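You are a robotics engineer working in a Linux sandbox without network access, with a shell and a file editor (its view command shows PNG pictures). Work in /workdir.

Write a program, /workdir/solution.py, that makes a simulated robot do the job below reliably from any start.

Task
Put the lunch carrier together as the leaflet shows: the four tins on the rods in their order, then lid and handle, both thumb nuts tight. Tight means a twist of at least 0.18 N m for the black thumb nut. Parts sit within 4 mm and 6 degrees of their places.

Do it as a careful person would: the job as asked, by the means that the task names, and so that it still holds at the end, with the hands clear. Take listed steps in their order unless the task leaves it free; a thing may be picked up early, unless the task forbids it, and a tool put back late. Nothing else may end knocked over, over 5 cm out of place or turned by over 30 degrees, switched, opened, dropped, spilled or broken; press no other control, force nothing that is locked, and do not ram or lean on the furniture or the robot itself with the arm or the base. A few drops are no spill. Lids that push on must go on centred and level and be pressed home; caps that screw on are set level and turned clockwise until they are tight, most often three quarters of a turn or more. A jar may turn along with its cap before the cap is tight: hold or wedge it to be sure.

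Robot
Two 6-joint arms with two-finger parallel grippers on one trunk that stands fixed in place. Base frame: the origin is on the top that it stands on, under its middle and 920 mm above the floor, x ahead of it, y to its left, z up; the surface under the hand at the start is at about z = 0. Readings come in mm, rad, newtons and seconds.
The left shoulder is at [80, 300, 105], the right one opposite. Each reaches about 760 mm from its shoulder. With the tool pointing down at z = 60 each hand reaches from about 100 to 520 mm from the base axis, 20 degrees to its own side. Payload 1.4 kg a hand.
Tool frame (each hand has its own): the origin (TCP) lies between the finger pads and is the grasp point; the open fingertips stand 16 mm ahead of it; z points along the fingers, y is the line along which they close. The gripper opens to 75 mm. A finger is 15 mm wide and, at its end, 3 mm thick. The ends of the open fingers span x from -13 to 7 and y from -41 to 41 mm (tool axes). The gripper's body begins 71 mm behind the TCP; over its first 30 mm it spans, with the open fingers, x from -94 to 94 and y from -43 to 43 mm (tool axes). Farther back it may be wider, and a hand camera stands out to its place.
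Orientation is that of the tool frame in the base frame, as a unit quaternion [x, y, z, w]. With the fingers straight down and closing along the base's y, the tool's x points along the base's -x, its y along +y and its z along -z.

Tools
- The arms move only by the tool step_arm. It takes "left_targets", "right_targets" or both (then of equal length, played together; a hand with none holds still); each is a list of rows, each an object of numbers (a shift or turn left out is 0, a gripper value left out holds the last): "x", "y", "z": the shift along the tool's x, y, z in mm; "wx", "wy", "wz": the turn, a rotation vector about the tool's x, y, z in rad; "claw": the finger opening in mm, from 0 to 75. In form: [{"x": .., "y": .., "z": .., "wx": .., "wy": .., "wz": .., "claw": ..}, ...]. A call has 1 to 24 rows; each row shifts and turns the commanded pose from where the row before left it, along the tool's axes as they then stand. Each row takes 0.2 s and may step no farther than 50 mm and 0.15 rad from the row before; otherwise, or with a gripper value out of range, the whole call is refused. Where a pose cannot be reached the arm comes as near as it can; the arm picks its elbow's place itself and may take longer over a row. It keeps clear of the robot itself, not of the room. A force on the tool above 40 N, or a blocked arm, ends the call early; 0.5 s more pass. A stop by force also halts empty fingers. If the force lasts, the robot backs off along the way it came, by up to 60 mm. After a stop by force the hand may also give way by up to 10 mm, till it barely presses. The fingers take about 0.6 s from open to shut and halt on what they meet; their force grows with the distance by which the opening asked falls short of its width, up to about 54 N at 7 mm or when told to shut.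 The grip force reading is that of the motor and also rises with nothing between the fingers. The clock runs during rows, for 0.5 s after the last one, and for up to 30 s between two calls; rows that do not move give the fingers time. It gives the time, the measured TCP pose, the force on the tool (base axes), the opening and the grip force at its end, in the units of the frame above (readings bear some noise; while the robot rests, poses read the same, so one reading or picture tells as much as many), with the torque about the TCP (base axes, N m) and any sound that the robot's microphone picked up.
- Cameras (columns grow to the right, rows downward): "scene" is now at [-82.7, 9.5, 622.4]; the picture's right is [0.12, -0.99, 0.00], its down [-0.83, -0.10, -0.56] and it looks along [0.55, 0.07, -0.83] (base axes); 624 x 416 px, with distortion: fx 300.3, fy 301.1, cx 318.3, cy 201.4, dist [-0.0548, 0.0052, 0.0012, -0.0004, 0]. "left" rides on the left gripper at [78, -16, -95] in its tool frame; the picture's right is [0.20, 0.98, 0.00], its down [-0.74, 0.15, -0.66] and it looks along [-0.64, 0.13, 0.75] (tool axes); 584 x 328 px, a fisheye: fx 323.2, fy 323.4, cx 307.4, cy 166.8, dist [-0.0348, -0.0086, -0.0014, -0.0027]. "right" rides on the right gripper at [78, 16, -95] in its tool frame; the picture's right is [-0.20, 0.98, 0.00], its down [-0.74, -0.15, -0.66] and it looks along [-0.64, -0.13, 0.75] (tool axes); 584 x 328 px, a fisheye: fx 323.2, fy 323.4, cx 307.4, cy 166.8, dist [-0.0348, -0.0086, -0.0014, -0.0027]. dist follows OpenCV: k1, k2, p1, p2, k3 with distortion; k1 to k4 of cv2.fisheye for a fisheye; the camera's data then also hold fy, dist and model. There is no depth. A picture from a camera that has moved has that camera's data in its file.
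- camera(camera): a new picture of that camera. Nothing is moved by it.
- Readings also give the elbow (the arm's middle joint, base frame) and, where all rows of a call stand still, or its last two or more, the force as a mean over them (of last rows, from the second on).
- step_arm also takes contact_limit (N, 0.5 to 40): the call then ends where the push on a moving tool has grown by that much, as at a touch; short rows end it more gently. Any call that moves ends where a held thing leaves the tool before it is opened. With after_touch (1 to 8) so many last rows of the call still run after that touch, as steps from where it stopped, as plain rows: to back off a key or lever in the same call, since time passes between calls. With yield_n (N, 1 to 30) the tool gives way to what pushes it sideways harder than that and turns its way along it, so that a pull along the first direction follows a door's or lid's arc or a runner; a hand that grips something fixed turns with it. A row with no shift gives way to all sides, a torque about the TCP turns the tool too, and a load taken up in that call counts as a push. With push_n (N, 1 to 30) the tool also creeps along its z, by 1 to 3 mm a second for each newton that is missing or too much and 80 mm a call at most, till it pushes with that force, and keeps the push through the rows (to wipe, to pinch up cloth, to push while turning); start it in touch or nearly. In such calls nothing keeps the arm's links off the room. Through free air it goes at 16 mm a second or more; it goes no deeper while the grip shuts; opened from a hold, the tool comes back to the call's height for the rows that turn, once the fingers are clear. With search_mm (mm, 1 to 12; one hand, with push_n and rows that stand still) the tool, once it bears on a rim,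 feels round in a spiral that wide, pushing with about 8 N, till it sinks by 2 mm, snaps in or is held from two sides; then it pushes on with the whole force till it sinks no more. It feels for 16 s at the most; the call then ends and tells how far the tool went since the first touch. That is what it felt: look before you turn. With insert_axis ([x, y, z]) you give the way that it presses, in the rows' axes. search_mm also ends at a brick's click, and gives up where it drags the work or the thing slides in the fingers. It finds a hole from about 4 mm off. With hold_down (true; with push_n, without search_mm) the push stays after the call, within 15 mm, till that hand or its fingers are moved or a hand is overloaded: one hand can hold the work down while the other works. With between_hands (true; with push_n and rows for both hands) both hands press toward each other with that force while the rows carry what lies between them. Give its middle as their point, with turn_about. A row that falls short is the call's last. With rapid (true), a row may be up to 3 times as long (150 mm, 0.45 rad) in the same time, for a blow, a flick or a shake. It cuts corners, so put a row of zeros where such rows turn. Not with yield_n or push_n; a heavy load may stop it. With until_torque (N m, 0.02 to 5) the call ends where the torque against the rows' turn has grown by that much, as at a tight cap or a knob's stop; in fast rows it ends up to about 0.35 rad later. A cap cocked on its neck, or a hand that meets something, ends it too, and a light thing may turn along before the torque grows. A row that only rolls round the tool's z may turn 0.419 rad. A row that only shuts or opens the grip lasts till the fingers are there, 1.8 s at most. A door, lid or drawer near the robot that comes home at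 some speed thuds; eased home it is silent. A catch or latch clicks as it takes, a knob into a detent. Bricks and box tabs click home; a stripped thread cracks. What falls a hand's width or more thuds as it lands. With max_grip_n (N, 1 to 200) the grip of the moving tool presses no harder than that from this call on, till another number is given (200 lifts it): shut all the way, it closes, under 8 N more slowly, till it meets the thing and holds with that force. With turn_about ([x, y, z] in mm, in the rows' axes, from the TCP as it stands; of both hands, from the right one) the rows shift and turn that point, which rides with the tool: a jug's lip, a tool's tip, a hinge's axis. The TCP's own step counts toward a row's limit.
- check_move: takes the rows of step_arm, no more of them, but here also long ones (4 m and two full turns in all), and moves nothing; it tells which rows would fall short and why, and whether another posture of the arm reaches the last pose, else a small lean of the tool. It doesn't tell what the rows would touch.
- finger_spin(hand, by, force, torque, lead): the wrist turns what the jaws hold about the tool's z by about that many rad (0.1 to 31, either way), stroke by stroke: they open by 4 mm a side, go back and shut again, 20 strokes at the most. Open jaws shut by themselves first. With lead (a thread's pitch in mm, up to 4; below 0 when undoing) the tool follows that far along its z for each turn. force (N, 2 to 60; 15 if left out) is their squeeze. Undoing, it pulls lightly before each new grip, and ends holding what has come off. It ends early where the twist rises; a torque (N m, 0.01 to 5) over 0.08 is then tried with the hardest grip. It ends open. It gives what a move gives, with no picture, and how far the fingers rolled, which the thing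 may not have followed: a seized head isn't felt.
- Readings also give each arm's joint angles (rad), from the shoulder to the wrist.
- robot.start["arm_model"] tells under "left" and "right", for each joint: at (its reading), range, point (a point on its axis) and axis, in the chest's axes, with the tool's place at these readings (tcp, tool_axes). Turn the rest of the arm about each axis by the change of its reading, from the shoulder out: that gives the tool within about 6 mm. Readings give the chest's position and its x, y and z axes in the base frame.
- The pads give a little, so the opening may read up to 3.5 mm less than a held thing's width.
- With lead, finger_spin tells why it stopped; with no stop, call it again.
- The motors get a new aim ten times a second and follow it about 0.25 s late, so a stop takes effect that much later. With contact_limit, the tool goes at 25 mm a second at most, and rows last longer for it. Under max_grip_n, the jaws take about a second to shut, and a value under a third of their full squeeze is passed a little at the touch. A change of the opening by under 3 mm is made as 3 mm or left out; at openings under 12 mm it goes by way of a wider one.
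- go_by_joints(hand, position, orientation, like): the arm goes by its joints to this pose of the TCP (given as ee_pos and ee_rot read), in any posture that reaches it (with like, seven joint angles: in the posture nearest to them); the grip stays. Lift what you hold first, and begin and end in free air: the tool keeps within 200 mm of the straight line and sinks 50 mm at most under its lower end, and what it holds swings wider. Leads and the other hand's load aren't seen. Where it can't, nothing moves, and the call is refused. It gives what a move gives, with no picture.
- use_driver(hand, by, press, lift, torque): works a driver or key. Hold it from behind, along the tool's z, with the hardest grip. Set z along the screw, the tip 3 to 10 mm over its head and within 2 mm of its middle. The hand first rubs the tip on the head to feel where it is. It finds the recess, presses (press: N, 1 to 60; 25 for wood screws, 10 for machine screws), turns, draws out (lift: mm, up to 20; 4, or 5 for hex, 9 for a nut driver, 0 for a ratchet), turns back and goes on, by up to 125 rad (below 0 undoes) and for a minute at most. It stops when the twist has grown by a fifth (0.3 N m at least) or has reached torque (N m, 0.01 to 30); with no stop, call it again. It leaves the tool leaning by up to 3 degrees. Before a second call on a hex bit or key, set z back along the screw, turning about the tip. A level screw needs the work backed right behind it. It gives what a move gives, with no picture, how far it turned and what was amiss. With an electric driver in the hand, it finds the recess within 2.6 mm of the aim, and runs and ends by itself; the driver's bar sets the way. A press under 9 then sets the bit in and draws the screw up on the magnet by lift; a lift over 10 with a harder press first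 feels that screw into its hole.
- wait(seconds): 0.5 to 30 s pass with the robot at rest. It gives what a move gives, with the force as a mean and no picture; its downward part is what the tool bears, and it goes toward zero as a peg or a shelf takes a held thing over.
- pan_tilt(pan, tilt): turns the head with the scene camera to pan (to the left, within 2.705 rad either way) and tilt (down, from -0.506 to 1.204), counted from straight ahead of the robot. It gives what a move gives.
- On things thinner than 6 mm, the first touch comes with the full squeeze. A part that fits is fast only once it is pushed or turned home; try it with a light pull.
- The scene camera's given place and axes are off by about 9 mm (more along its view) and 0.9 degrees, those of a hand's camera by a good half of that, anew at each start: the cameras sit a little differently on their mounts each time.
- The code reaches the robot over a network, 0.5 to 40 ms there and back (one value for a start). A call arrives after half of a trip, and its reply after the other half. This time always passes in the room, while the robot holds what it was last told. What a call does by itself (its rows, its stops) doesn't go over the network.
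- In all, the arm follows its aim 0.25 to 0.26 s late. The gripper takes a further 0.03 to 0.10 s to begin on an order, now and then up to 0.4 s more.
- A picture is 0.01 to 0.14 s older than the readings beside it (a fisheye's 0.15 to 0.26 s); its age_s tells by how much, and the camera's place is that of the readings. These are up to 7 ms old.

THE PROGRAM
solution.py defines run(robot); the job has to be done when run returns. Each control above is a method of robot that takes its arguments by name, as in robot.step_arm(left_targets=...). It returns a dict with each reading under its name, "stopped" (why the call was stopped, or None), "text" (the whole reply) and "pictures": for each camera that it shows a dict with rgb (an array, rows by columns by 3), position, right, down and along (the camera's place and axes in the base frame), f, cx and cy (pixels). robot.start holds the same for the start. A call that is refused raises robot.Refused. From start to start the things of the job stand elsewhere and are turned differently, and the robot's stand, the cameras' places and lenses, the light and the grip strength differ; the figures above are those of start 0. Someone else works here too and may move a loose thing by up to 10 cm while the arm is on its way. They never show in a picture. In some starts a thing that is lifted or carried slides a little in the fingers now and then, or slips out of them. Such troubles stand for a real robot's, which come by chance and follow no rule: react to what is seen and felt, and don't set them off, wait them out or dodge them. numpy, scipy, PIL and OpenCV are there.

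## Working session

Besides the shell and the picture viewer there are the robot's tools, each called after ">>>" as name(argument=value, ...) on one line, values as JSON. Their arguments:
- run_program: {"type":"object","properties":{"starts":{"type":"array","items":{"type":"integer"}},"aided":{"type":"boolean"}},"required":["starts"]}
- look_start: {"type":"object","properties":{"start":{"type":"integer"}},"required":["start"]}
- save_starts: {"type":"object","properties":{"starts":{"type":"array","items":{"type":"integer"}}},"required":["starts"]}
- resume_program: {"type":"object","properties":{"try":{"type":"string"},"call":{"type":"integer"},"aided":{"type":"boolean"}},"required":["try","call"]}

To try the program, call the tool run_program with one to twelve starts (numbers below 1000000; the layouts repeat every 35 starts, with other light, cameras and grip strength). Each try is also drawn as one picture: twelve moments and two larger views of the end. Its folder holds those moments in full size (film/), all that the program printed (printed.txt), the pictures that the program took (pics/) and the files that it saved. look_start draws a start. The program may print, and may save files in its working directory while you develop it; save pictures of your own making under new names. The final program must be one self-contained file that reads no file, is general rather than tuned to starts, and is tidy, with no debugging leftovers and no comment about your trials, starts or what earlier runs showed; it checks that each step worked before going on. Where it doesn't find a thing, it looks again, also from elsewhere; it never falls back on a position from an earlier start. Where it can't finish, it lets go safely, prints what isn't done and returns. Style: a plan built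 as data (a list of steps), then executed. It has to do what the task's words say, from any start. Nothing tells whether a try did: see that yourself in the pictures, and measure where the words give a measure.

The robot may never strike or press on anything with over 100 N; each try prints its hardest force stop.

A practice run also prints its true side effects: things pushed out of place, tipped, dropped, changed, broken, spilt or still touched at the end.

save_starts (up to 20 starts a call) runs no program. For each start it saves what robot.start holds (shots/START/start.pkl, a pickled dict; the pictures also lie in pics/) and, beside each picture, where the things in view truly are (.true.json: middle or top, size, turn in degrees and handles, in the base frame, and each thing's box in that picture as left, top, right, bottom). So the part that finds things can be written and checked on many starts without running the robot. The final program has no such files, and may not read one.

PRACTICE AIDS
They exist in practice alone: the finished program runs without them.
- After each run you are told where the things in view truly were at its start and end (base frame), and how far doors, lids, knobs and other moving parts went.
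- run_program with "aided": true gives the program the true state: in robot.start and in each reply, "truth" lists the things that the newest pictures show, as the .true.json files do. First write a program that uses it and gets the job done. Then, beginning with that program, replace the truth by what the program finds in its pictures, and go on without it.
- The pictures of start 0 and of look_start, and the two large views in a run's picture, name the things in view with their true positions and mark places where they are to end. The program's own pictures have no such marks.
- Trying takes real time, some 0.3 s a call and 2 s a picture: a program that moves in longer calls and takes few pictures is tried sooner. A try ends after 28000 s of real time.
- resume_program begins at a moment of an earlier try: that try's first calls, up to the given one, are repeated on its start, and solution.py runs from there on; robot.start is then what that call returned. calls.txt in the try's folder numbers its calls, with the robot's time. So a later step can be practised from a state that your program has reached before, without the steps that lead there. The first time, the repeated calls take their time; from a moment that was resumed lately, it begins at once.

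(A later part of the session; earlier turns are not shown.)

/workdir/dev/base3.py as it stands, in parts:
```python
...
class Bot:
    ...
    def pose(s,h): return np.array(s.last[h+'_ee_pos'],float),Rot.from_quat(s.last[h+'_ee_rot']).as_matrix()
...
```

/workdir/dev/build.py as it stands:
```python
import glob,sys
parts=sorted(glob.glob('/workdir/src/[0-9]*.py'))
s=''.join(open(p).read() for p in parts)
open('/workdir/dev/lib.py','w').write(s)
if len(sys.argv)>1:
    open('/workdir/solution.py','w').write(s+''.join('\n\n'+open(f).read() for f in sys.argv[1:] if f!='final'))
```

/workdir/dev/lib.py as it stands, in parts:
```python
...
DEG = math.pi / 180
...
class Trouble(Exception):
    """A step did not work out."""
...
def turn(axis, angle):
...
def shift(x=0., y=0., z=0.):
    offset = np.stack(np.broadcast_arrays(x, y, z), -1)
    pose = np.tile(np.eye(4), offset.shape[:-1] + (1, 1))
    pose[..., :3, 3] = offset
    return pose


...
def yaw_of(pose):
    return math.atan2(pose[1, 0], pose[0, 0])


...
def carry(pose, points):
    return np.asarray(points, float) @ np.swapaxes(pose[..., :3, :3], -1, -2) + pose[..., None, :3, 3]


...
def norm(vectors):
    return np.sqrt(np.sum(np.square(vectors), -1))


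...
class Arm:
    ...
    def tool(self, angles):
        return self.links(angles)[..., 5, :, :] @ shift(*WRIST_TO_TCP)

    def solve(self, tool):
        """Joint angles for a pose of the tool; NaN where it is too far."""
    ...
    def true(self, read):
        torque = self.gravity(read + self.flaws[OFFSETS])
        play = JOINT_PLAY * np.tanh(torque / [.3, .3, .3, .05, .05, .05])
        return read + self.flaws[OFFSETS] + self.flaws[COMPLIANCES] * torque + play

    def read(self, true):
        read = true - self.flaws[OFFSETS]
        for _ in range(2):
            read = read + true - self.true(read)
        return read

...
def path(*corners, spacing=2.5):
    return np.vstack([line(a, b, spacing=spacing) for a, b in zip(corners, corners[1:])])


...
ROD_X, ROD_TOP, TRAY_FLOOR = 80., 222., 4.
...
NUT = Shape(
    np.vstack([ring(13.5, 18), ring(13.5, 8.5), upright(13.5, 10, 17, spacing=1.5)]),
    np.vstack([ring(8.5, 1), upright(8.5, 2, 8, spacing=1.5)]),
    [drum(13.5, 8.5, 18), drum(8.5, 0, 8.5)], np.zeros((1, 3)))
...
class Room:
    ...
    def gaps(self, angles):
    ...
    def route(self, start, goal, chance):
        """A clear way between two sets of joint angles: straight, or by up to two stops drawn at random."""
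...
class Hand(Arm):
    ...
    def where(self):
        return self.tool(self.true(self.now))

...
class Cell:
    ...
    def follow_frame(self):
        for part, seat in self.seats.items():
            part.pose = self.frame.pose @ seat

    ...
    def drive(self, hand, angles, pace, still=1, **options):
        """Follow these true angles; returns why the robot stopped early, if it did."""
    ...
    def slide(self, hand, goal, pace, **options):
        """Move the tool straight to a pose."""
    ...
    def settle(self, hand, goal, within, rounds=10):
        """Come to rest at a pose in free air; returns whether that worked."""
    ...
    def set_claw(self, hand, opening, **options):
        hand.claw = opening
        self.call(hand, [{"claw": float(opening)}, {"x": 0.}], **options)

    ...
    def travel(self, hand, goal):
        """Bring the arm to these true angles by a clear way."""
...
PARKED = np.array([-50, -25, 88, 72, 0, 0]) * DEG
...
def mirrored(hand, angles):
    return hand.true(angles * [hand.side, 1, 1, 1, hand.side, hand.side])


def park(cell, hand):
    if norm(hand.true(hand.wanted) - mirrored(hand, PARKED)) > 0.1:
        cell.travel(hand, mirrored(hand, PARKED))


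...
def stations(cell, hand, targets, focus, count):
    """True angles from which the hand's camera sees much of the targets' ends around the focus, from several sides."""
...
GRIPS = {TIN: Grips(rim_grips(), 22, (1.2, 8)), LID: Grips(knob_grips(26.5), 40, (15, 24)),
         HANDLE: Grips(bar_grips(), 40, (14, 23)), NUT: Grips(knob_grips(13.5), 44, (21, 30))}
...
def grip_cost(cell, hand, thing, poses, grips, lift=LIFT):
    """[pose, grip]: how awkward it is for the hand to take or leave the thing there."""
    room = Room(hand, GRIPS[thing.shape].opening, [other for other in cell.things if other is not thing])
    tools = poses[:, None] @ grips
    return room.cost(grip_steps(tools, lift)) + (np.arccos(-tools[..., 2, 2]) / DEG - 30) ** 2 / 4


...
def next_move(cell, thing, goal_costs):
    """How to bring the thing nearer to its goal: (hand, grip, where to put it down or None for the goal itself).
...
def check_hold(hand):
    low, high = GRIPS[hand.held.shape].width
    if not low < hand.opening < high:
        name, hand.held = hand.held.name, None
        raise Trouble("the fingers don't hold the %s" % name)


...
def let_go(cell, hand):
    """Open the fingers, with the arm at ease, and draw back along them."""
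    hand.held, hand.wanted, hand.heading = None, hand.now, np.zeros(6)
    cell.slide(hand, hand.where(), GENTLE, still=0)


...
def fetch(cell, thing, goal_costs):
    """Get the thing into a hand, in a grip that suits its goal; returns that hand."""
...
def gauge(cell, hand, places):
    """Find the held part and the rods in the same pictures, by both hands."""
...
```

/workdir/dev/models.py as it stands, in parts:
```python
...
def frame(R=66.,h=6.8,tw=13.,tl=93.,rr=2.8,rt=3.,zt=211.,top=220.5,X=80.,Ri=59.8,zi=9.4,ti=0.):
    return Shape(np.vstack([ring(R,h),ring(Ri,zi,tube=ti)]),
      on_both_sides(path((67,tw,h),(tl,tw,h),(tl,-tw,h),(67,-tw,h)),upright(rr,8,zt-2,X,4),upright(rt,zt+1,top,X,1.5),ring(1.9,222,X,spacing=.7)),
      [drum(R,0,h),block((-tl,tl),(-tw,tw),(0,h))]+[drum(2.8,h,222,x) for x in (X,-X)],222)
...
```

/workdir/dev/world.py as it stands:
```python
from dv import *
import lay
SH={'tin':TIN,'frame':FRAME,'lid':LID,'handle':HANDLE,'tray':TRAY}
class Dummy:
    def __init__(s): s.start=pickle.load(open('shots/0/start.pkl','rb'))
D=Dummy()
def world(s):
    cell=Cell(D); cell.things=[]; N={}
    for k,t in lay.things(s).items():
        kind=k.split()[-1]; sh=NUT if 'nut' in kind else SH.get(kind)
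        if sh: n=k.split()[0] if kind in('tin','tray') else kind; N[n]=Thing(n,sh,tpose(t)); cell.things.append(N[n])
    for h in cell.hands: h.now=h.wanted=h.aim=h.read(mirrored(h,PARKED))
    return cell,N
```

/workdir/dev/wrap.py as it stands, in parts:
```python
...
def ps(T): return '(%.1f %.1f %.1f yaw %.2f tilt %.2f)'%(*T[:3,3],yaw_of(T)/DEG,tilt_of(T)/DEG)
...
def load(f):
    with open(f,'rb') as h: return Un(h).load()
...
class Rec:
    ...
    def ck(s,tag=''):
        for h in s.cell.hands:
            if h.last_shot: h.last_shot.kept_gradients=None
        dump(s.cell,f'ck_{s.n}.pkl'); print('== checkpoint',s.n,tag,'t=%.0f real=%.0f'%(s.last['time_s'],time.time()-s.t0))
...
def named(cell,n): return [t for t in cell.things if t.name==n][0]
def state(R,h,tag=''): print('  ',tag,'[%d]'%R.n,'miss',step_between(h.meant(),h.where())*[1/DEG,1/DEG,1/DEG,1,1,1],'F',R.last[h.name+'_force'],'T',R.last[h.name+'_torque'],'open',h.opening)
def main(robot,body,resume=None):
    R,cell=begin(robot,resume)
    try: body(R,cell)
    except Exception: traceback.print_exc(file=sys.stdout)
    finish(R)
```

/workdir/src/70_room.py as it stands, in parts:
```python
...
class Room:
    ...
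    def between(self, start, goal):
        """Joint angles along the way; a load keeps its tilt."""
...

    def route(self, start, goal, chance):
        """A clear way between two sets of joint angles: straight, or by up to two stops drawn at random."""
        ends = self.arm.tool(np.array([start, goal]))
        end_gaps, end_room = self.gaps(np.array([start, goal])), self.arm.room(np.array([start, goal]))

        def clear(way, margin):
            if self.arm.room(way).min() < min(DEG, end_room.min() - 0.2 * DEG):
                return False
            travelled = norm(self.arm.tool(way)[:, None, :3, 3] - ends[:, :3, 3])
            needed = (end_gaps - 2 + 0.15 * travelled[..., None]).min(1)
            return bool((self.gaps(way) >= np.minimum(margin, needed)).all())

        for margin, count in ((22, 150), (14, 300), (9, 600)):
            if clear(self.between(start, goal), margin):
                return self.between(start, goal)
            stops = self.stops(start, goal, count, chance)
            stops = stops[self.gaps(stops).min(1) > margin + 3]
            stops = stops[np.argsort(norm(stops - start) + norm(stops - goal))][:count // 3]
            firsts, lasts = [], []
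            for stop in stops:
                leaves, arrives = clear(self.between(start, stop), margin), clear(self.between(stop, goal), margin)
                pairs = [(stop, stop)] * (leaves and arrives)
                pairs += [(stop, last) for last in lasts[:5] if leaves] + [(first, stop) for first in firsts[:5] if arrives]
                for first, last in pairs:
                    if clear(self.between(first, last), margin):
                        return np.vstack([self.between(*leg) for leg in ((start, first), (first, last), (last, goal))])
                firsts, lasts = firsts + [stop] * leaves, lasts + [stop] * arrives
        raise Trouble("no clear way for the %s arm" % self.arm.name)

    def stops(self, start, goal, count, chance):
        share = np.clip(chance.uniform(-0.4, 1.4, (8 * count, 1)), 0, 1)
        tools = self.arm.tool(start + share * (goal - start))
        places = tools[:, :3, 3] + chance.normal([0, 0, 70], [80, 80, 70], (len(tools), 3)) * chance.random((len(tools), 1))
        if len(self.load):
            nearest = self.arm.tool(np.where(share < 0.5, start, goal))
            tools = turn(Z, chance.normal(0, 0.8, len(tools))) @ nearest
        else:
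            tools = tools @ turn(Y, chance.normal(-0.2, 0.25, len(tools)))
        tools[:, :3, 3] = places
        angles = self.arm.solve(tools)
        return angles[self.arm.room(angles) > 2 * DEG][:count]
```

View /workdir/start0/pics/000_scene.png

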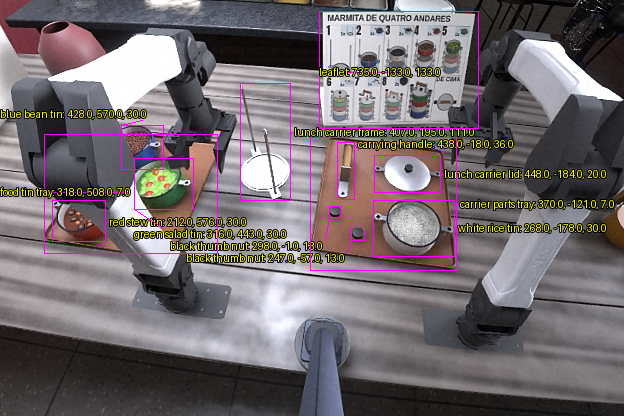

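View /workdir/dev/leaf.png

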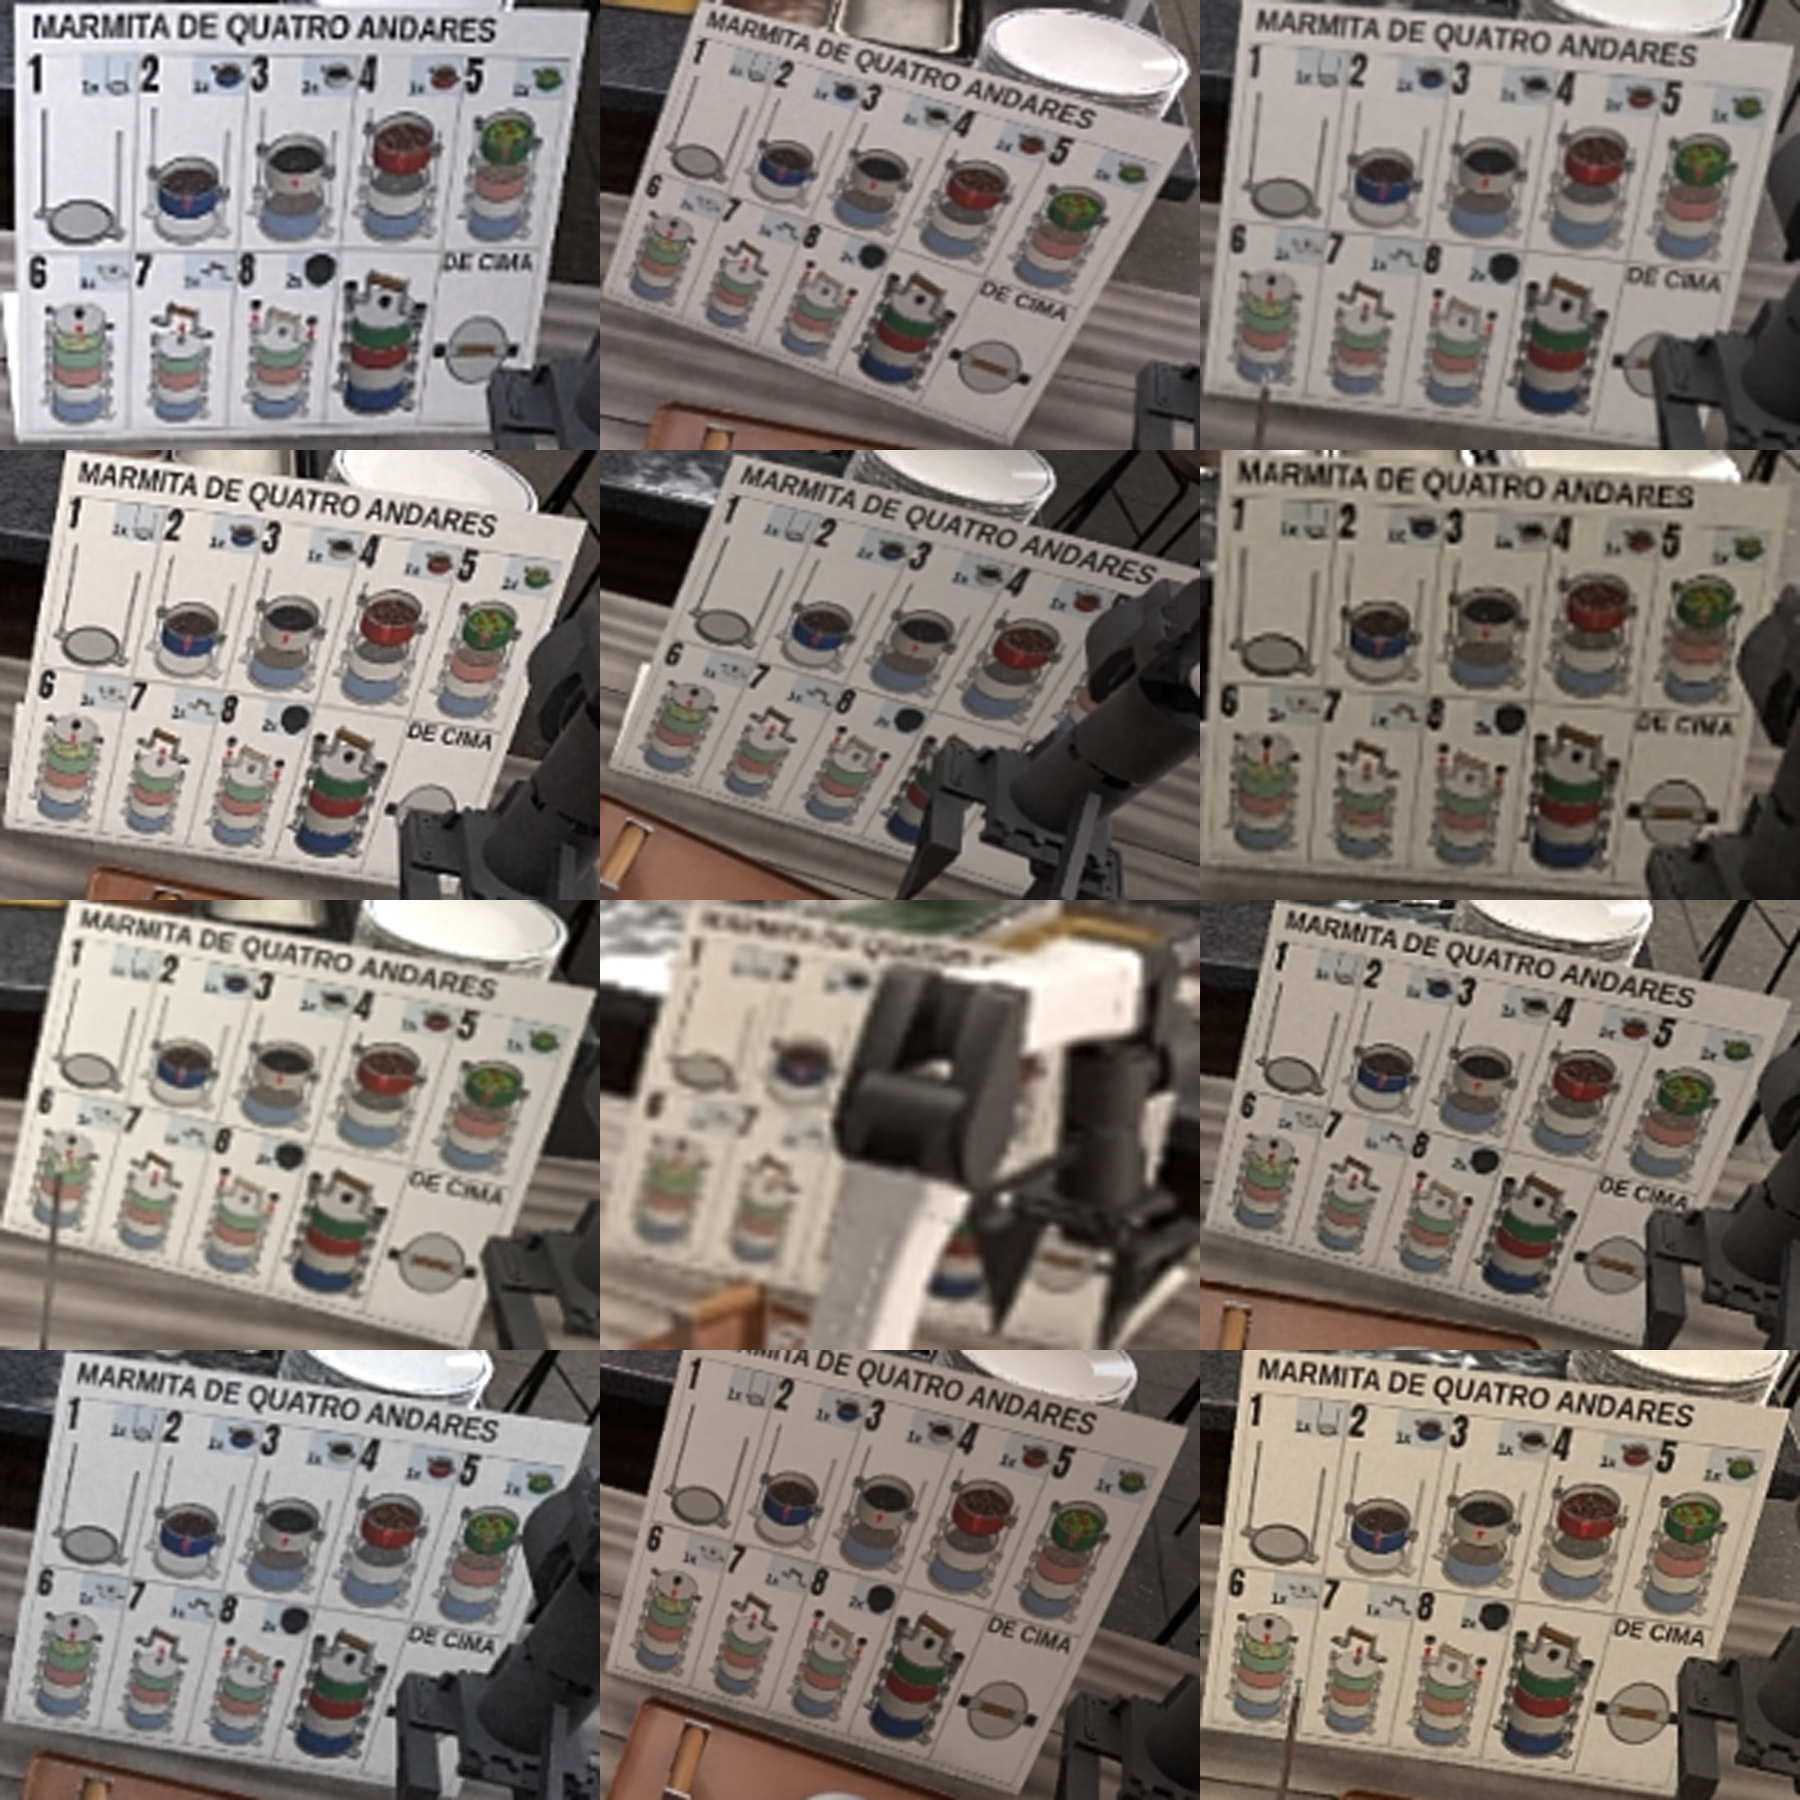

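```bash
cd /workdir && python3 dev/build.py && time python3 dev/t27.py; ls runs/015_start5 | head -30; cat dev/pr.sh dev/vf.py dev/jl.py
```

```text
 0 (407 195   31) l 100(t65) p 12 r 135(t85) p -9 | l  30(t80) p  4 r   0(t15) p -9
 1 (359 202  -85) l  65(t50) p 11 r  15(t95) p -9 | l  40(t85) p  8 r 130(t85) p 11
 2 (397  87  -90) l  95(t75) p 12 r  30(t95) p -9 | l  40(t85) p  5 r 125(t85) p 12
 3 (400  87   29) l  95(t80) p 12 r 130(t70) p 13 | l  45(t85) p  7 r  10(t95) p -9
 4 (422 159   -3) l 120(t45) p 13 r 110(t90) p -9 | l   5(t75) p -5 r  40(t95) p -9
 5 (355  94   -6) l 115(t55) p 13 r 105(t85) p 11 | l  15(t85) p -1 r  40(t80) p -9
 6 (420  72  -17) l 125(t60) p 13 r 100(t90) p 10 | l   5(t90) p -6 r  50(t90) p -9
 7 (406 222   40) l  90(t65) p 12 r 130(t90) p -9 | l  30(t75) p  5 r   0(t15) p -9
 8 (358 242  -39) l  95(t35) p 13 r  60(t95) p -9 | l  10(t85) p -0 r  70(t85) p -9
 9 (395 152   70) l  65(t75) p  9 r   0(t90) p -9 | l  60(t75) p  8 r 130(t70) p 12
10 (345 215   85) l  55(t50) p  9 r   0(t95) p -9 | l  45(t75) p  8 r 135(t85) p 12
11 (396  92   88) l  95(t75) p 12 r  30(t95) p -9 | l  40(t75) p  6 r 125(t75) p 12
12 (347 106   11) l  95(t50) p 12 r 120(t80) p 12 | l  25(t80) p  4 r  30(t85) p -9
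13 (412 109   -6) l 125(t60) p 13 r 110(t85) p 10 | l  10(t85) p -5 r  40(t90) p -9
14 (354  83   86) l  90(t70) p 12 r  20(t85) p -9 | l  40(t85) p  7 r 130(t85) p 12
15 (346 119    8) l 100(t55) p 12 r 115(t80) p 12 | l  20(t75) p  2 r  35(t90) p -9
16 (403  74  -83) l 105(t75) p 12 r  35(t90) p -9 | l  30(t75) p  3 r 110(t75) p 12
17 (413 123   -9) l 120(t45) p 13 r 105(t80) p  9 | l   5(t80) p -5 r  45(t90) p -9
18 (295  42  -90) l  95(t50) p 12 r  20(t85) p -5 | l  25(t85) p  3 r 120(t75) p 13
19 (288 254    0) l  35(t30) p  4 r  80(t75) p -9 | l  40(t20) p  5 r  25(t85) p -9
20 (285 223  -14) l  40(t30) p  5 r  70(t75) p -9 | l  45(t20) p  5 r  55(t85) p -9
21 (437 118   -4) l 125(t60) p 13 r 110(t80) p 10 | l  10(t80) p -5 r  35(t90) p -9
22 (375 124   -1) l 115(t55) p 13 r 110(t85) p 11 | l  15(t85) p -1 r  40(t95) p -9
23 (438  47  -79) l 115(t80) p 12 r  40(t85) p -9 | l  30(t85) p -7 r 105(t85) p 11
24 (432 107  -88) l  95(t75) p 12 r  35(t90) p -9 | l  40(t75) p  7 r 120(t85) p 11
25 (415 161   21) l 105(t65) p 12 r 135(t80) p 12 | l  25(t80) p  2 r   5(t85) p -9
26 (343  71  -76) l 110(t65) p 13 r  35(t85) p -7 | l  20(t80) p  2 r 110(t80) p 12
27 (336  95    8) l  95(t55) p 12 r 110(t75) p 12 | l  25(t75) p  3 r  35(t90) p -9
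28 (401 122  -13) l 120(t50) p 13 r 100(t85) p  9 | l   0(t75) p -5 r  50(t90) p -9
29 (352 190  -80) l  75(t50) p 11 r  25(t95) p -9 | l  35(t85) p  8 r 125(t85) p 11
30 (385  96  -90) l  90(t65) p 12 r  25(t85) p -9 | l  40(t85) p  8 r 125(t85) p 12
31 (406 149   89) l  85(t75) p 11 r  20(t90) p -9 | l  45(t80) p  8 r 130(t80) p 12
32 (378  61  -16) l 125(t60) p 13 r 100(t85) p 11 | l  10(t85) p -5 r  45(t80) p -2
33 (391 105  -27) l 120(t50) p 13 r  85(t90) p  8 | l   0(t15) p -5 r  60(t85) p -9
34 (354 215  -90) l  60(t50) p 10 r   5(t95) p -9 | l  40(t65) p  8 r 135(t85) p 11
calls.txt
ck_120.pkl
ck_202.pkl
ck_255.pkl
ck_315.pkl
ck_370.pkl
ck_427.pkl
ck_64.pkl
film
film.png
log.pkl
pics
printed.txt
solution.py
for r in ${@:-$(ls -d /workdir/runs/* | tail -1)}; do echo "## $r"; cut -c1-230 $r/printed.txt | grep -v '^ *$' | tr -s ' '; done
# view fits: vf.py run idx[,idx...] [size]
import sys; sys.path.insert(0,'/workdir/dev')
from wrap import *
from dv import overlay,sheet
def getfit(L,i,after=True):
    f=L['fits'][i]; S=[copy.copy(s) for s in f['shots']]; TT=[copy.copy(t) for t in f['things']]; loose={TT[f['things'].index(t)]:v for t,v in f['loose'].items()}
    if after:
        for s,p in zip(S,f['cams']): s.pose=p
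        for t,p in zip(loose,f['after']): t.pose=p
    return S,loose,TT
if __name__=='__main__':
    ims=[]
    for a in sys.argv[1:]:
        run,idx=a.split(':'); L=load(f'runs/{run}/log.pkl')
        for i in idx.split(','):
            S,loose,TT=getfit(L,int(i)); ims+=[overlay(s,loose,TT,1.6) for s in S]
    sheet(ims,2)
# joint log: jl.py run from to [hand]
from wrap import *
L=load(f'runs/{sys.argv[1]}/log.pkl')['log']; a,b=int(sys.argv[2]),int(sys.argv[3]); hn=sys.argv[4] if len(sys.argv)>4 else 'left'; A=Arm(hn); q0=None
for n,name,kw,r,st in L:
    if a<=n<=b and hn+'_targets' in kw:
        q=A.reading(r); aim,w,hd,lead,held=st[hn]
        if q0 is None: q0=q; a0=aim
        print(n,'%2d'%kw[hn+'_targets'],'daim',(aim-a0)/DEG,'dq',(q-q0)/DEG,'aim-q',(aim-q)/DEG,'w-q',(w-q)/DEG,'F',np.array(r[hn+'_force'])); q0=q; a0=aim
real	0m11.811s
user	0m23.128s
sys	0m0.212s
```

```bash
cd /workdir && cat > solution.py <<'EOF'
import sys; sys.path.insert(0,'/workdir/dev')
from wrap import *
def tru(R,tag=''):
    R.camera(camera='scene')
    print('  T',tag,[(n[-6:],{k:v for k,v in t.items() if k not in('name','box','size')}) for n,t in R.truth.items() if 'nut' in n or 'frame' in n])
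def body(R,cell):
    cell.follow_frame()
    L,Rh=cell.hands; frame=cell.frame
    park(cell,Rh); tru(R)
    print([t for t in R.last.get('truth',[]) if 'nut' in t['name']])
    side=min((1,-1),key=lambda g:norm(carry(frame.pose,[[80*g,0,0]])[0,:2]-[60,300]))
    nut=cell.named('first nut'); print(ps(nut.pose),ps(cell.named('second nut').pose))
    seat=shift(80*side,0,ROD_TOP-2)
    grips=GRIPS[NUT].poses
    c=grip_cost(cell,L,nut,(frame.pose@seat)[None],grips,15)[0].reshape(24,3)
    print(c.T.round(0))
    costs={L:np.tile(c.min(0),24),Rh:np.full(72,np.inf)}
    hand=fetch(cell,nut,costs)
    print('grip',hand.grip,hand.opening)
    R.ck('nut held')
def run(robot): main(robot,body,('015_start5',427))
EOF
```

```text
(no output)
```

>>> resume_program(try="015_start5", call=427, aided=true)

```text
start 5: the program ran to its end; ended at 835 s after 3 calls; force stops 0; side effects: none; picture: runs/016_start5/film.png
truly, at the start (base frame, mm): lunch carrier frame middle [355.0, 94.0, 111.0], turned -6.0 degrees; blue bean tin middle [500.0, 483.0, 30.0], turned -84.0 degrees; white rice tin middle [271.0, -277.0, 30.0], turned -102.0 degrees; red stew tin middle [284.0, 464.0, 30.0], turned -87.0 degrees; green salad tin middle [403.0, 344.0, 30.0], turned -85.0 degrees; lunch carrier lid middle [448.0, -306.0, 20.0], turned -96.0 degrees; carrying handle middle [460.0, -141.0, 36.0], turned -9.0 degrees; black thumb nut middle [324.0, -105.0, 13.0], turned 81.0 degrees; black thumb nut middle [265.0, -154.0, 13.0], turned 81.0 degrees; carrier parts tray middle [379.0, -234.0, 7.0], turned -99.0 degrees; food tin tray middle [398.0, 409.0, 7.0], turned -85.0 degrees; leaflet middle [780.0, -171.0, 133.0], turned -92.0 degrees
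truly, at the end (base frame, mm): lunch carrier frame middle [356.0, 94.0, 111.0], turned -8.0 degrees; blue bean tin middle [356.0, 94.0, 32.0], turned 171.0 degrees; white rice tin middle [357.0, 94.0, 79.0], turned -8.0 degrees; red stew tin middle [357.0, 94.0, 126.0], turned 173.0 degrees; green salad tin middle [357.0, 95.0, 173.0], turned 172.0 degrees; lunch carrier lid middle [355.0, 95.0, 210.0], turned -8.0 degrees; carrying handle middle [356.0, 95.0, 240.0], turned -8.0 degrees; black thumb nut middle [324.0, -105.0, 13.0], turned 81.0 degrees; black thumb nut middle [265.0, -154.0, 13.0], turned 81.0 degrees; food tin tray middle [398.0, 409.0, 7.0], turned -85.0 degrees; carrier parts tray middle [379.0, -234.0, 7.0], turned -99.0 degrees
and.solve(thing.pose @ grip @ shift(z=-STAND_OFF)))
    ~~~~~~~~~~~^^^^^^^^^^^^^^^^^^^^^^^^^^^^^^^^^^^^^^^^^^^^^^^^^^^^^^^^^^^
  File "/workdir/dev/lib.py", line 1042, in travel
    way = room.route(hand.true(hand.wanted), goal, self.chance)
  File "/workdir/dev/lib.py", line 885, in route
    raise Trouble("no clear way for the %s arm" % self.arm.name)
lib.Trouble: no clear way for the left arm
```

```bash
cd /workdir && dev/pr.sh | head -40
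```

```text
bash: dev/pr.sh: Permission denied
```

```bash
cd /workdir && chmod +x dev/pr.sh; bash dev/pr.sh | head -40
```

```text
## /workdir/runs/016_start5
 T [(' frame', {'centre': [356.0, 94.0, 111.0], 'yaw': -8.0, 'tilt': 0, 'foot_top_z': [0.0, 222.0]}), ('mb nut', {'centre': [265.0, -154.0, 13.0], 'yaw': 81.0, 'tilt': 0, 'foot_top_z': [4.0, 22.0]})]
[{'name': 'black thumb nut', 'centre': [324.0, -105.0, 13.0], 'size': [27.0, 27.0, 18.0], 'yaw': 81.0, 'tilt': 0, 'foot_top_z': [4.0, 22.0]}, {'name': 'black thumb nut', 'centre': [265.0, -154.0, 13.0], 'size': [27.0, 27.0, 18.0],
(330.4 -113.7 3.8 yaw -0.00 tilt 0.00) (270.8 -161.8 4.0 yaw -0.00 tilt 0.00)
[[ inf inf inf inf inf inf inf inf inf inf inf inf inf inf inf inf inf inf inf inf inf inf inf inf]
 [ inf inf inf inf inf inf inf inf inf 526. 308. 303. inf inf inf inf inf inf inf inf inf inf inf inf]
 [ inf inf inf inf inf inf inf inf 481. 311. 181. 142. 312. inf inf inf inf inf inf inf inf inf inf inf]]
Traceback (most recent call last):
 File "/workdir/dev/wrap.py", line 57, in main
 try: body(R,cell)
 ~~~~^^^^^^^^
 File "solution.py", line 18, in body
 hand=fetch(cell,nut,costs)
 File "/workdir/dev/lib.py", line 1338, in fetch
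 pick(cell, hand, thing, grip)
 ~~~~^^^^^^^^^^^^^^^^^^^^^^^^^
 File "/workdir/dev/lib.py", line 1281, in pick
 cell.travel(hand, hand.solve(thing.pose @ grip @ shift(z=-STAND_OFF)))
 ~~~~~~~~~~~^^^^^^^^^^^^^^^^^^^^^^^^^^^^^^^^^^^^^^^^^^^^^^^^^^^^^^^^^^^
 File "/workdir/dev/lib.py", line 1042, in travel
 way = room.route(hand.true(hand.wanted), goal, self.chance)
 File "/workdir/dev/lib.py", line 885, in route
 raise Trouble("no clear way for the %s arm" % self.arm.name)
lib.Trouble: no clear way for the left arm
```

```bash
cd /workdir && cat > dev/t30.py <<'EOF'
from wrap import *
cell=load('runs/015_start5/ck_427.pkl'); cell.follow_frame()
L,Rh=cell.hands
Rh.now=Rh.wanted=Rh.aim=Rh.read(mirrored(Rh,PARKED))
nut=cell.named('first nut'); frame=cell.frame
side=min((1,-1),key=lambda g:norm(carry(frame.pose,[[80*g,0,0]])[0,:2]-[60,300]))
seat=shift(80*side,0,ROD_TOP-2); grips=GRIPS[NUT].poses
c=grip_cost(cell,L,nut,(frame.pose@seat)[None],grips,15)[0].reshape(24,3)
costs={L:np.tile(c.min(0),24),Rh:np.full(72,np.inf)}
for h in cell.hands: print(grip_cost(cell,h,nut,nut.pose[None],grips)[0].reshape(24,3).T.round(0))
h,g,pl=next_move(cell,nut,costs); print(h.name,pl)
q=h.solve(nut.pose@g@shift(z=-55)); print(q/DEG,h.true(h.wanted)/DEG)
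room=cell.room(h,44); print([t.name for t in room.things]); print(room.gaps(np.array([q])))
t=time.time()
try: w=room.route(h.true(h.wanted),q,cell.chance); print(len(w))
except Trouble as e: print(e)
print(time.time()-t)
EOF
python3 dev/t30.py
```

```text
[[ 991. 1233.   inf   inf   inf   inf   inf   inf   inf   inf   inf   inf   inf   inf   inf   inf   inf   inf   inf   inf  854.  851.  874.  921.]
 [ 920. 1048.   inf   inf   inf   inf   inf   inf   inf   inf   inf   inf   inf   inf   inf   inf   inf   inf   inf   inf  766.  767.  791.  842.]
 [ 888.  982.   inf   inf   inf   inf   inf   inf   inf   inf   inf   inf   inf   inf   inf   inf   inf   inf   inf   inf 1030.  738.  759.  814.]]
[[ 666.  666.  666.  666.  666.  666.  666.  666.  666.  722.   inf   inf   inf   inf   inf   inf   inf   inf   inf   inf   inf  924.  666.  666.]
 [ 677.  677.  677.  677.  677.  677.  677.  677.  677.   inf   inf   inf   inf   inf   inf   inf   inf   inf   inf   inf   inf   inf  768.  677.]
 [ 702.  702.  709.  706.  702.  702.  709.  703.  702.   inf   inf   inf   inf   inf   inf   inf   inf   inf   inf   inf   inf   inf 1133.  709.]]
left None
[-59.49  17.69 104.14  18.97   8.84 -11.53] [ 49.77 -24.99  87.71  68.01  -2.91  -1.8 ]
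['blue tin', 'white tin', 'red tin', 'green tin', 'lid', 'frame', 'handle', 'first nut', 'second nut', 'tray', 'tray']
[[40.   40.   40.   40.   40.   40.   40.   40.   40.   40.   39.69 40.   36.91 40.   40.   27.79 40.   40.   40.  ]]
194
6.3436667919158936
```

```bash
cd /workdir && python3 - <<'EOF'
import re
s=open('src/70_room.py').read()
a=s.index('    def route(self, start, goal, chance):')
new='''    def route(self, start, goal, chance):
        """A clear way between two sets of joint angles: straight, or by stops drawn at random."""
        ends = self.arm.tool(np.array([start, goal]))
        end_gaps, end_room = self.gaps(np.array([start, goal])), self.arm.room(np.array([start, goal]))

        def clear(first, second):
            way = self.between(first, second)
            if self.arm.room(way).min() < min(DEG, end_room.min() - 0.2 * DEG):
                return False
            travelled = norm(self.arm.tool(way)[:, None, :3, 3] - ends[:, :3, 3])
            needed = np.minimum(margin, (end_gaps - 2 + 0.15 * travelled[..., None]).min(1))
            return all((self.gaps(way[some]) >= needed[some]).all() for some in (slice(0, None, 8), slice(None)))

        def shortened(stops):
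            onward = next(k for k in range(len(stops) - 1, 0, -1) if k == 1 or clear(stops[0], stops[k]))
            way = self.between(stops[0], stops[onward])
            return way if onward == len(stops) - 1 else np.vstack([way, shortened(stops[onward:])])

        for margin, count in ((22, 150), (14, 300), (9, 600), (5, 600)):
            if clear(start, goal):
                return self.between(start, goal)
            stops, trees = self.stops(start, goal, count, chance), ([[start]], [[goal]])
            stops = stops[self.gaps(stops).min(1) > margin + 3]
            for stop in stops[np.argsort(norm(stops - start) + norm(stops - goal) + chance.exponential(1, len(stops)))]:
                halves = []
                for tree in trees:
                    nearest = sorted(tree, key=lambda branch: norm(branch[-1] - stop) + 0.2 * len(branch))[:3]
                    halves.append(next((branch for branch in nearest if clear(branch[-1], stop)), None))
                    if halves[-1]:
                        tree.append(halves[-1] + [stop])
                if all(halves):
                    return shortened(halves[0] + [stop] + halves[1][::-1])
        raise Trouble("no clear way for the %s arm" % self.arm.name)

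    def stops(self, start, goal, count, chance):
        share = np.clip(chance.uniform(-0.4, 1.4, (8 * count, 1)), 0, 1)
        tools = self.arm.tool(start + share * (goal - start))
        places = tools[:, :3, 3] + chance.normal([0, 0, 120], 100, (len(tools), 3)) * chance.random((len(tools), 1))
        if len(self.load):
            nearest = self.arm.tool(np.where(share < 0.5, start, goal))
            tools = turn(Z, chance.normal(0, 0.8, len(tools))) @ nearest
        else:
            tools = tools @ turn(Y, chance.normal(-0.2, 0.25, len(tools)))
        tools[:, :3, 3] = places
        angles = self.arm.solve(tools)
        return angles[self.arm.room(angles) > 2 * DEG][:count]
'''
open('src/70_room.py','w').write(s[:a]+new)
EOF
python3 dev/build.py; sed -i 's/^t=time.time()/for _ in range(6):\n  t=time.time()\n  try: w=room.route(h.true(h.wanted),q,cell.chance); print(len(w),room.gaps(w).min(),time.time()-t)\n  except Trouble as e: print(e)\nsys.exit()/' dev/t30.py; python3 dev/t30.py | tail -6
```

```text
214 21.505167917122805 0.8789846897125244
197 21.505167917122805 0.6633613109588623
223 21.505167917122805 1.1130974292755127
189 19.867923955127935 3.004664421081543
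205 21.505167917122805 1.1300928592681885
188 21.505167917122805 3.612011432647705
```

```bash
cd /workdir && cat >> dev/wrap.py <<'EOF'
def tru(R,tag='',what=('nut',),cam='scene'):
    r=R.camera(camera=cam)
    print('  T',tag,[(t['name'][-5:],t['centre'],t['yaw'],t['tilt']) for t in r.get('truth') or [] if any(w in t['name'] for w in what)])
EOF
cat > solution.py <<'EOF'
import sys; sys.path.insert(0,'/workdir/dev')
from wrap import *
def body(R,cell):
    cell.follow_frame()
    L,Rh=cell.hands; frame=cell.frame
    park(cell,Rh)
    side=min((1,-1),key=lambda g:norm(carry(frame.pose,[[80*g,0,0]])[0,:2]-[60,300]))
    nut=cell.named('first nut'); print('side',side)
    seat=shift(80*side,0,ROD_TOP-2)
    grips=GRIPS[NUT].poses
    c=grip_cost(cell,L,nut,(frame.pose@seat)[None],grips,15)[0].reshape(24,3)
    costs={L:np.tile(c.min(0),24),Rh:np.full(72,np.inf)}
    hand=fetch(cell,nut,costs)
    print('grip',hand.grip,hand.opening); tru(R,cam='left')
    seats=seat@turn(Z,np.arange(0,360,5)*DEG)
    c=grip_cost(cell,hand,nut,frame.pose@seats,hand.grip[None],15)[:,0]; print(c.round(0))
    ok=np.flatnonzero(c<600); 
    seat=seats[c.argmin()]
    above=frame.pose@shift(z=15)@seat@hand.grip
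    cell.travel(hand,hand.solve(above)); check_hold(hand); cell.settle(hand,above,2.5,rounds=4)
    places=stations(cell,Rh,[nut,frame],(frame.pose@seat)[:3,3]+[0,0,8],3)
    gauge(cell,hand,places); tru(R,cam='left')
    cell.keep=(seat,places,side)
    R.ck('nut above')
def run(robot): main(robot,body,('015_start5',427))
EOF
```

```text
(no output)
```

>>> resume_program(try="015_start5", call=427, aided=true)

```text
start 5: the program ran to its end; ended at 883 s after 26 calls; force stops 0; side effects: lc nut0 is still touched; picture: runs/017_start5/film.png
truly, at the start (base frame, mm): lunch carrier frame middle [355.0, 94.0, 111.0], turned -6.0 degrees; blue bean tin middle [500.0, 483.0, 30.0], turned -84.0 degrees; white rice tin middle [271.0, -277.0, 30.0], turned -102.0 degrees; red stew tin middle [284.0, 464.0, 30.0], turned -87.0 degrees; green salad tin middle [403.0, 344.0, 30.0], turned -85.0 degrees; lunch carrier lid middle [448.0, -306.0, 20.0], turned -96.0 degrees; carrying handle middle [460.0, -141.0, 36.0], turned -9.0 degrees; black thumb nut middle [324.0, -105.0, 13.0], turned 81.0 degrees; black thumb nut middle [265.0, -154.0, 13.0], turned 81.0 degrees; carrier parts tray middle [379.0, -234.0, 7.0], turned -99.0 degrees; food tin tray middle [398.0, 409.0, 7.0], turned -85.0 degrees; leaflet middle [780.0, -171.0, 133.0], turned -92.0 degrees
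truly, at the end (base frame, mm): lunch carrier frame middle [356.0, 94.0, 111.0], turned -8.0 degrees; blue bean tin middle [356.0, 94.0, 32.0], turned 171.0 degrees; white rice tin middle [357.0, 94.0, 79.0], turned -8.0 degrees; red stew tin middle [357.0, 94.0, 126.0], turned 173.0 degrees; green salad tin middle [357.0, 95.0, 173.0], turned 172.0 degrees; lunch carrier lid middle [355.0, 95.0, 210.0], turned -8.0 degrees; carrying handle middle [356.0, 95.0, 240.0], turned -8.0 degrees; black thumb nut middle [274.0, 105.0, 247.0], turned 108.0 degrees; carrier parts tray middle [379.0, -234.0, 7.0], turned -99.0 degrees; food tin tray middle [398.0, 409.0, 7.0], turned -85.0 degrees
 inf  inf  inf  inf]
   fit#2 [452] first nut (283.8 96.6 238.8 yaw 26.97 tilt 0.17) moved [0.5 0.1 0. ] [-1.8  0.2  0.7] sup 0.52 0.49 [ 1.7 -0.2 13.7]
   fit#2 [452] frame (364.7 84.5 3.1 yaw 171.66 tilt 0.00) moved [0.  0.  0.2] [-0.2 -0.4  0.2] sup 0.61 0.65 
  T  [('b nut', [274.0, 105.0, 247.0], 108.0, 1), ('b nut', [265.0, -154.0, 13.0], 81.0, 0)]
== checkpoint 453 nut above t=883 real=75
```

```bash
cd /workdir && dev/pr.sh
```

```text
## /workdir/runs/017_start5
side 1
 fit#0 [432] first nut (330.2 -115.0 3.1 yaw -0.00 tilt 0.11) moved [0.1 0.1 0. ] [-0.3 -1.3 -0.8] sup 0.46 0.60 
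 fit#1 [435] first nut (330.8 -114.6 3.2 yaw -0.01 tilt 0.40) moved [ 0.2 0.2 -0. ] [0.7 0.4 0.4] sup 0.51 0.66 
grip [[-0.54 0.71 0.45 -3.64]
 [ 0.54 0.71 -0.46 3.46]
 [-0.64 -0. -0.77 20.42]
 [ 0. 0. 0. 1. ]] 25.8
 T [('b nut', [324.0, -104.0, 54.0], 81.0, 1), ('b nut', [265.0, -154.0, 13.0], 81.0, 0)]
[ inf inf inf inf inf inf inf inf inf inf inf inf inf inf inf inf inf inf inf inf inf inf inf inf inf inf inf inf inf inf inf inf 648. 500. 421. 381. 335. 280. 227.
 190. 177. 162. 150. 146. 187. 307. inf inf inf inf inf inf inf inf inf inf inf inf inf inf inf inf inf inf inf inf inf inf inf inf inf inf]
 fit#2 [452] first nut (283.8 96.6 238.8 yaw 26.97 tilt 0.17) moved [0.5 0.1 0. ] [-1.8 0.2 0.7] sup 0.52 0.49 [ 1.7 -0.2 13.7]
 fit#2 [452] frame (364.7 84.5 3.1 yaw 171.66 tilt 0.00) moved [0. 0. 0.2] [-0.2 -0.4 0.2] sup 0.61 0.65 
 T [('b nut', [274.0, 105.0, 247.0], 108.0, 1), ('b nut', [265.0, -154.0, 13.0], 81.0, 0)]
== checkpoint 453 nut above t=883 real=75
```

```bash
cd /workdir && python3 dev/vf.py 017_start5:2
```

```text
(no output)
```

View /workdir/dev/m1.png

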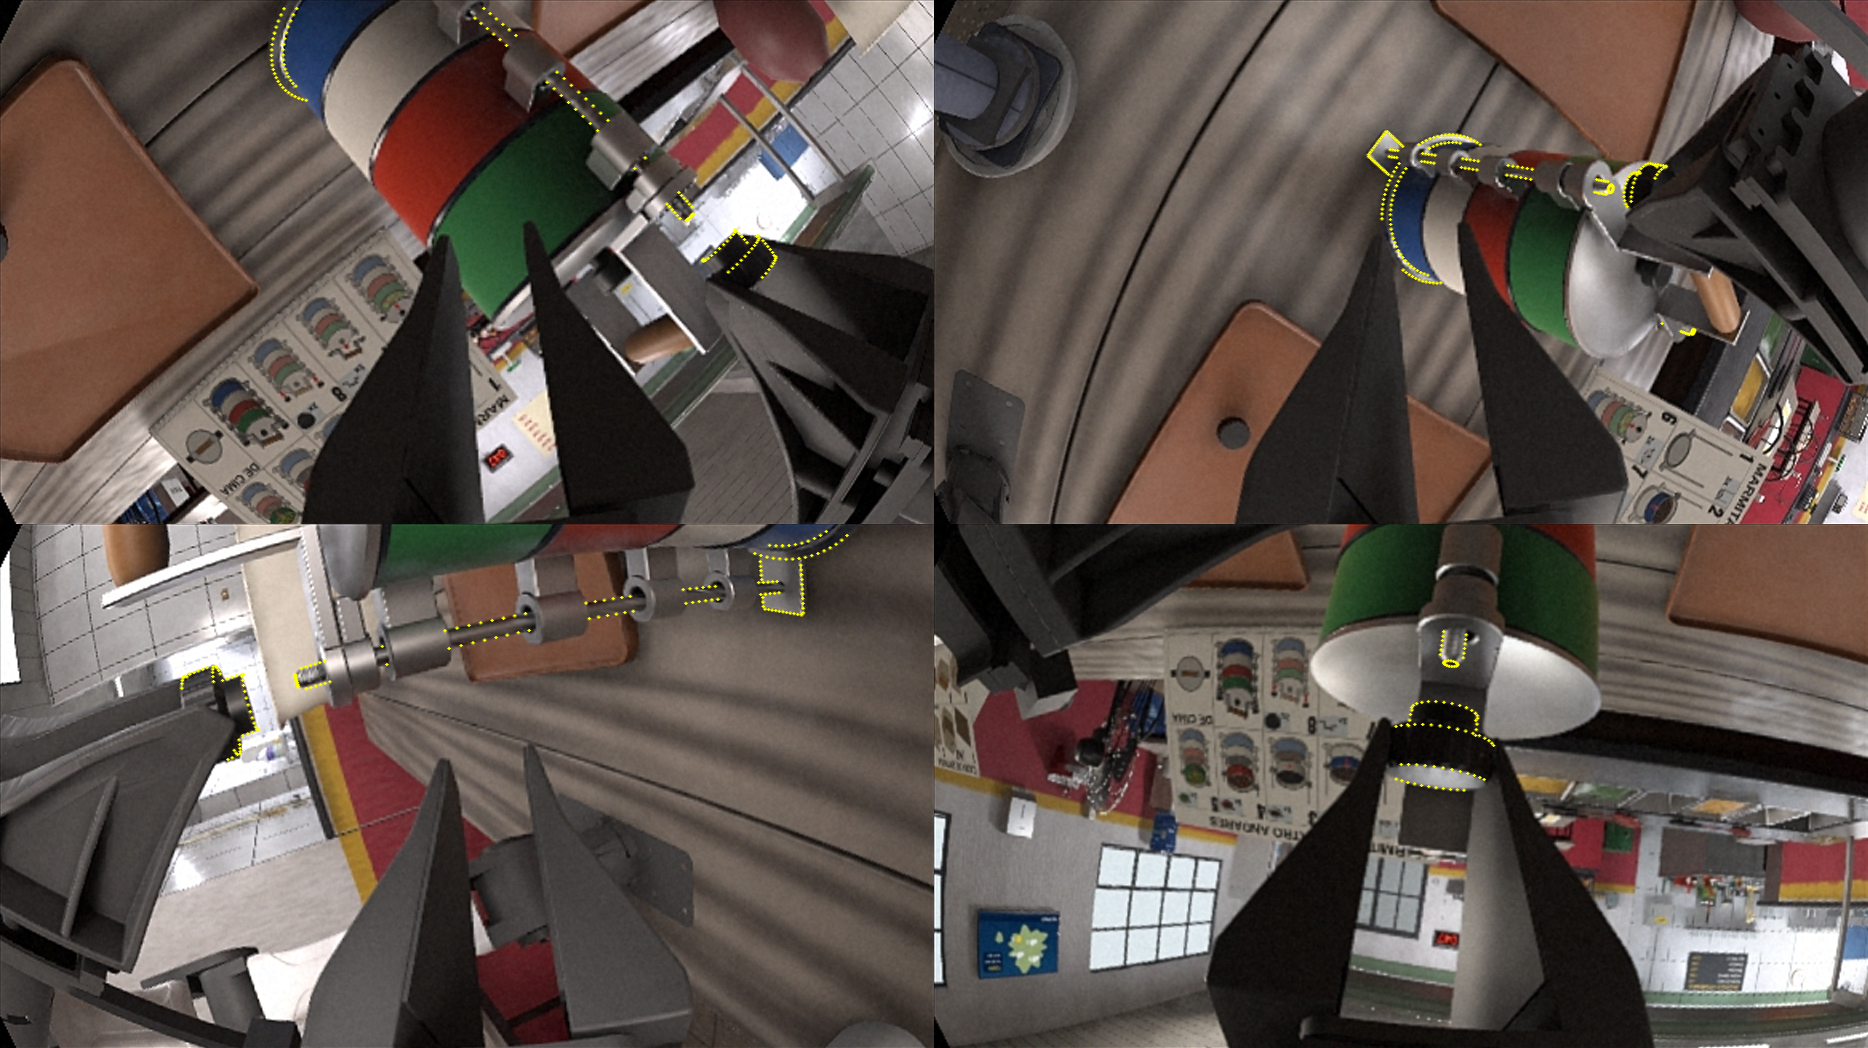

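```bash
cd /workdir && cat > solution.py <<'EOF'
import sys; sys.path.insert(0,'/workdir/dev')
from wrap import *
def body(R,cell):
    L,Rh=cell.hands; frame=cell.frame; hand=L; nut=hand.held
    seat,places,side=cell.keep
    def at(gap,az): return frame.pose@shift(80*side,0,ROD_TOP+gap)@turn(Z,az*DEG)@hand.grip
    def arc(gap,a,b,pace=8,**kw):
        T=np.array([at(gap,x) for x in np.linspace(a,b,20)]); return cell.drive(hand,hand.solve(T),pace,**kw)
    a0=np.degrees(yaw_of(seat))%360; print(a0)
    arc(10,a0,220); cell.settle(hand,at(5,220),1.0); gauge(cell,hand,places); cell.settle(hand,at(3,220),0.8,rounds=12); state(R,hand,'at3')
    for g in (0,-2,-4,-6):
        cell.slide(hand,at(g,220),3,still=2); state(R,hand,'g%d'%g); tru(R,cam='left')
    gauge(cell,hand,places)
    R.ck('pressed')
    for a in (220,202,184):
        arc(-6,a,a-18,still=2); state(R,hand,'a%d'%(a-18)); tru(R,cam='left')
    gauge(cell,hand,places)
    R.ck('turned')
    let_go(cell,hand); cell.set_claw(hand,40); tru(R,cam='left')
    R.wait(seconds=2); tru(R,cam='left')
    R.ck('open')
def run(robot): main(robot,body,('017_start5',453))
EOF
```

```text
(no output)
```

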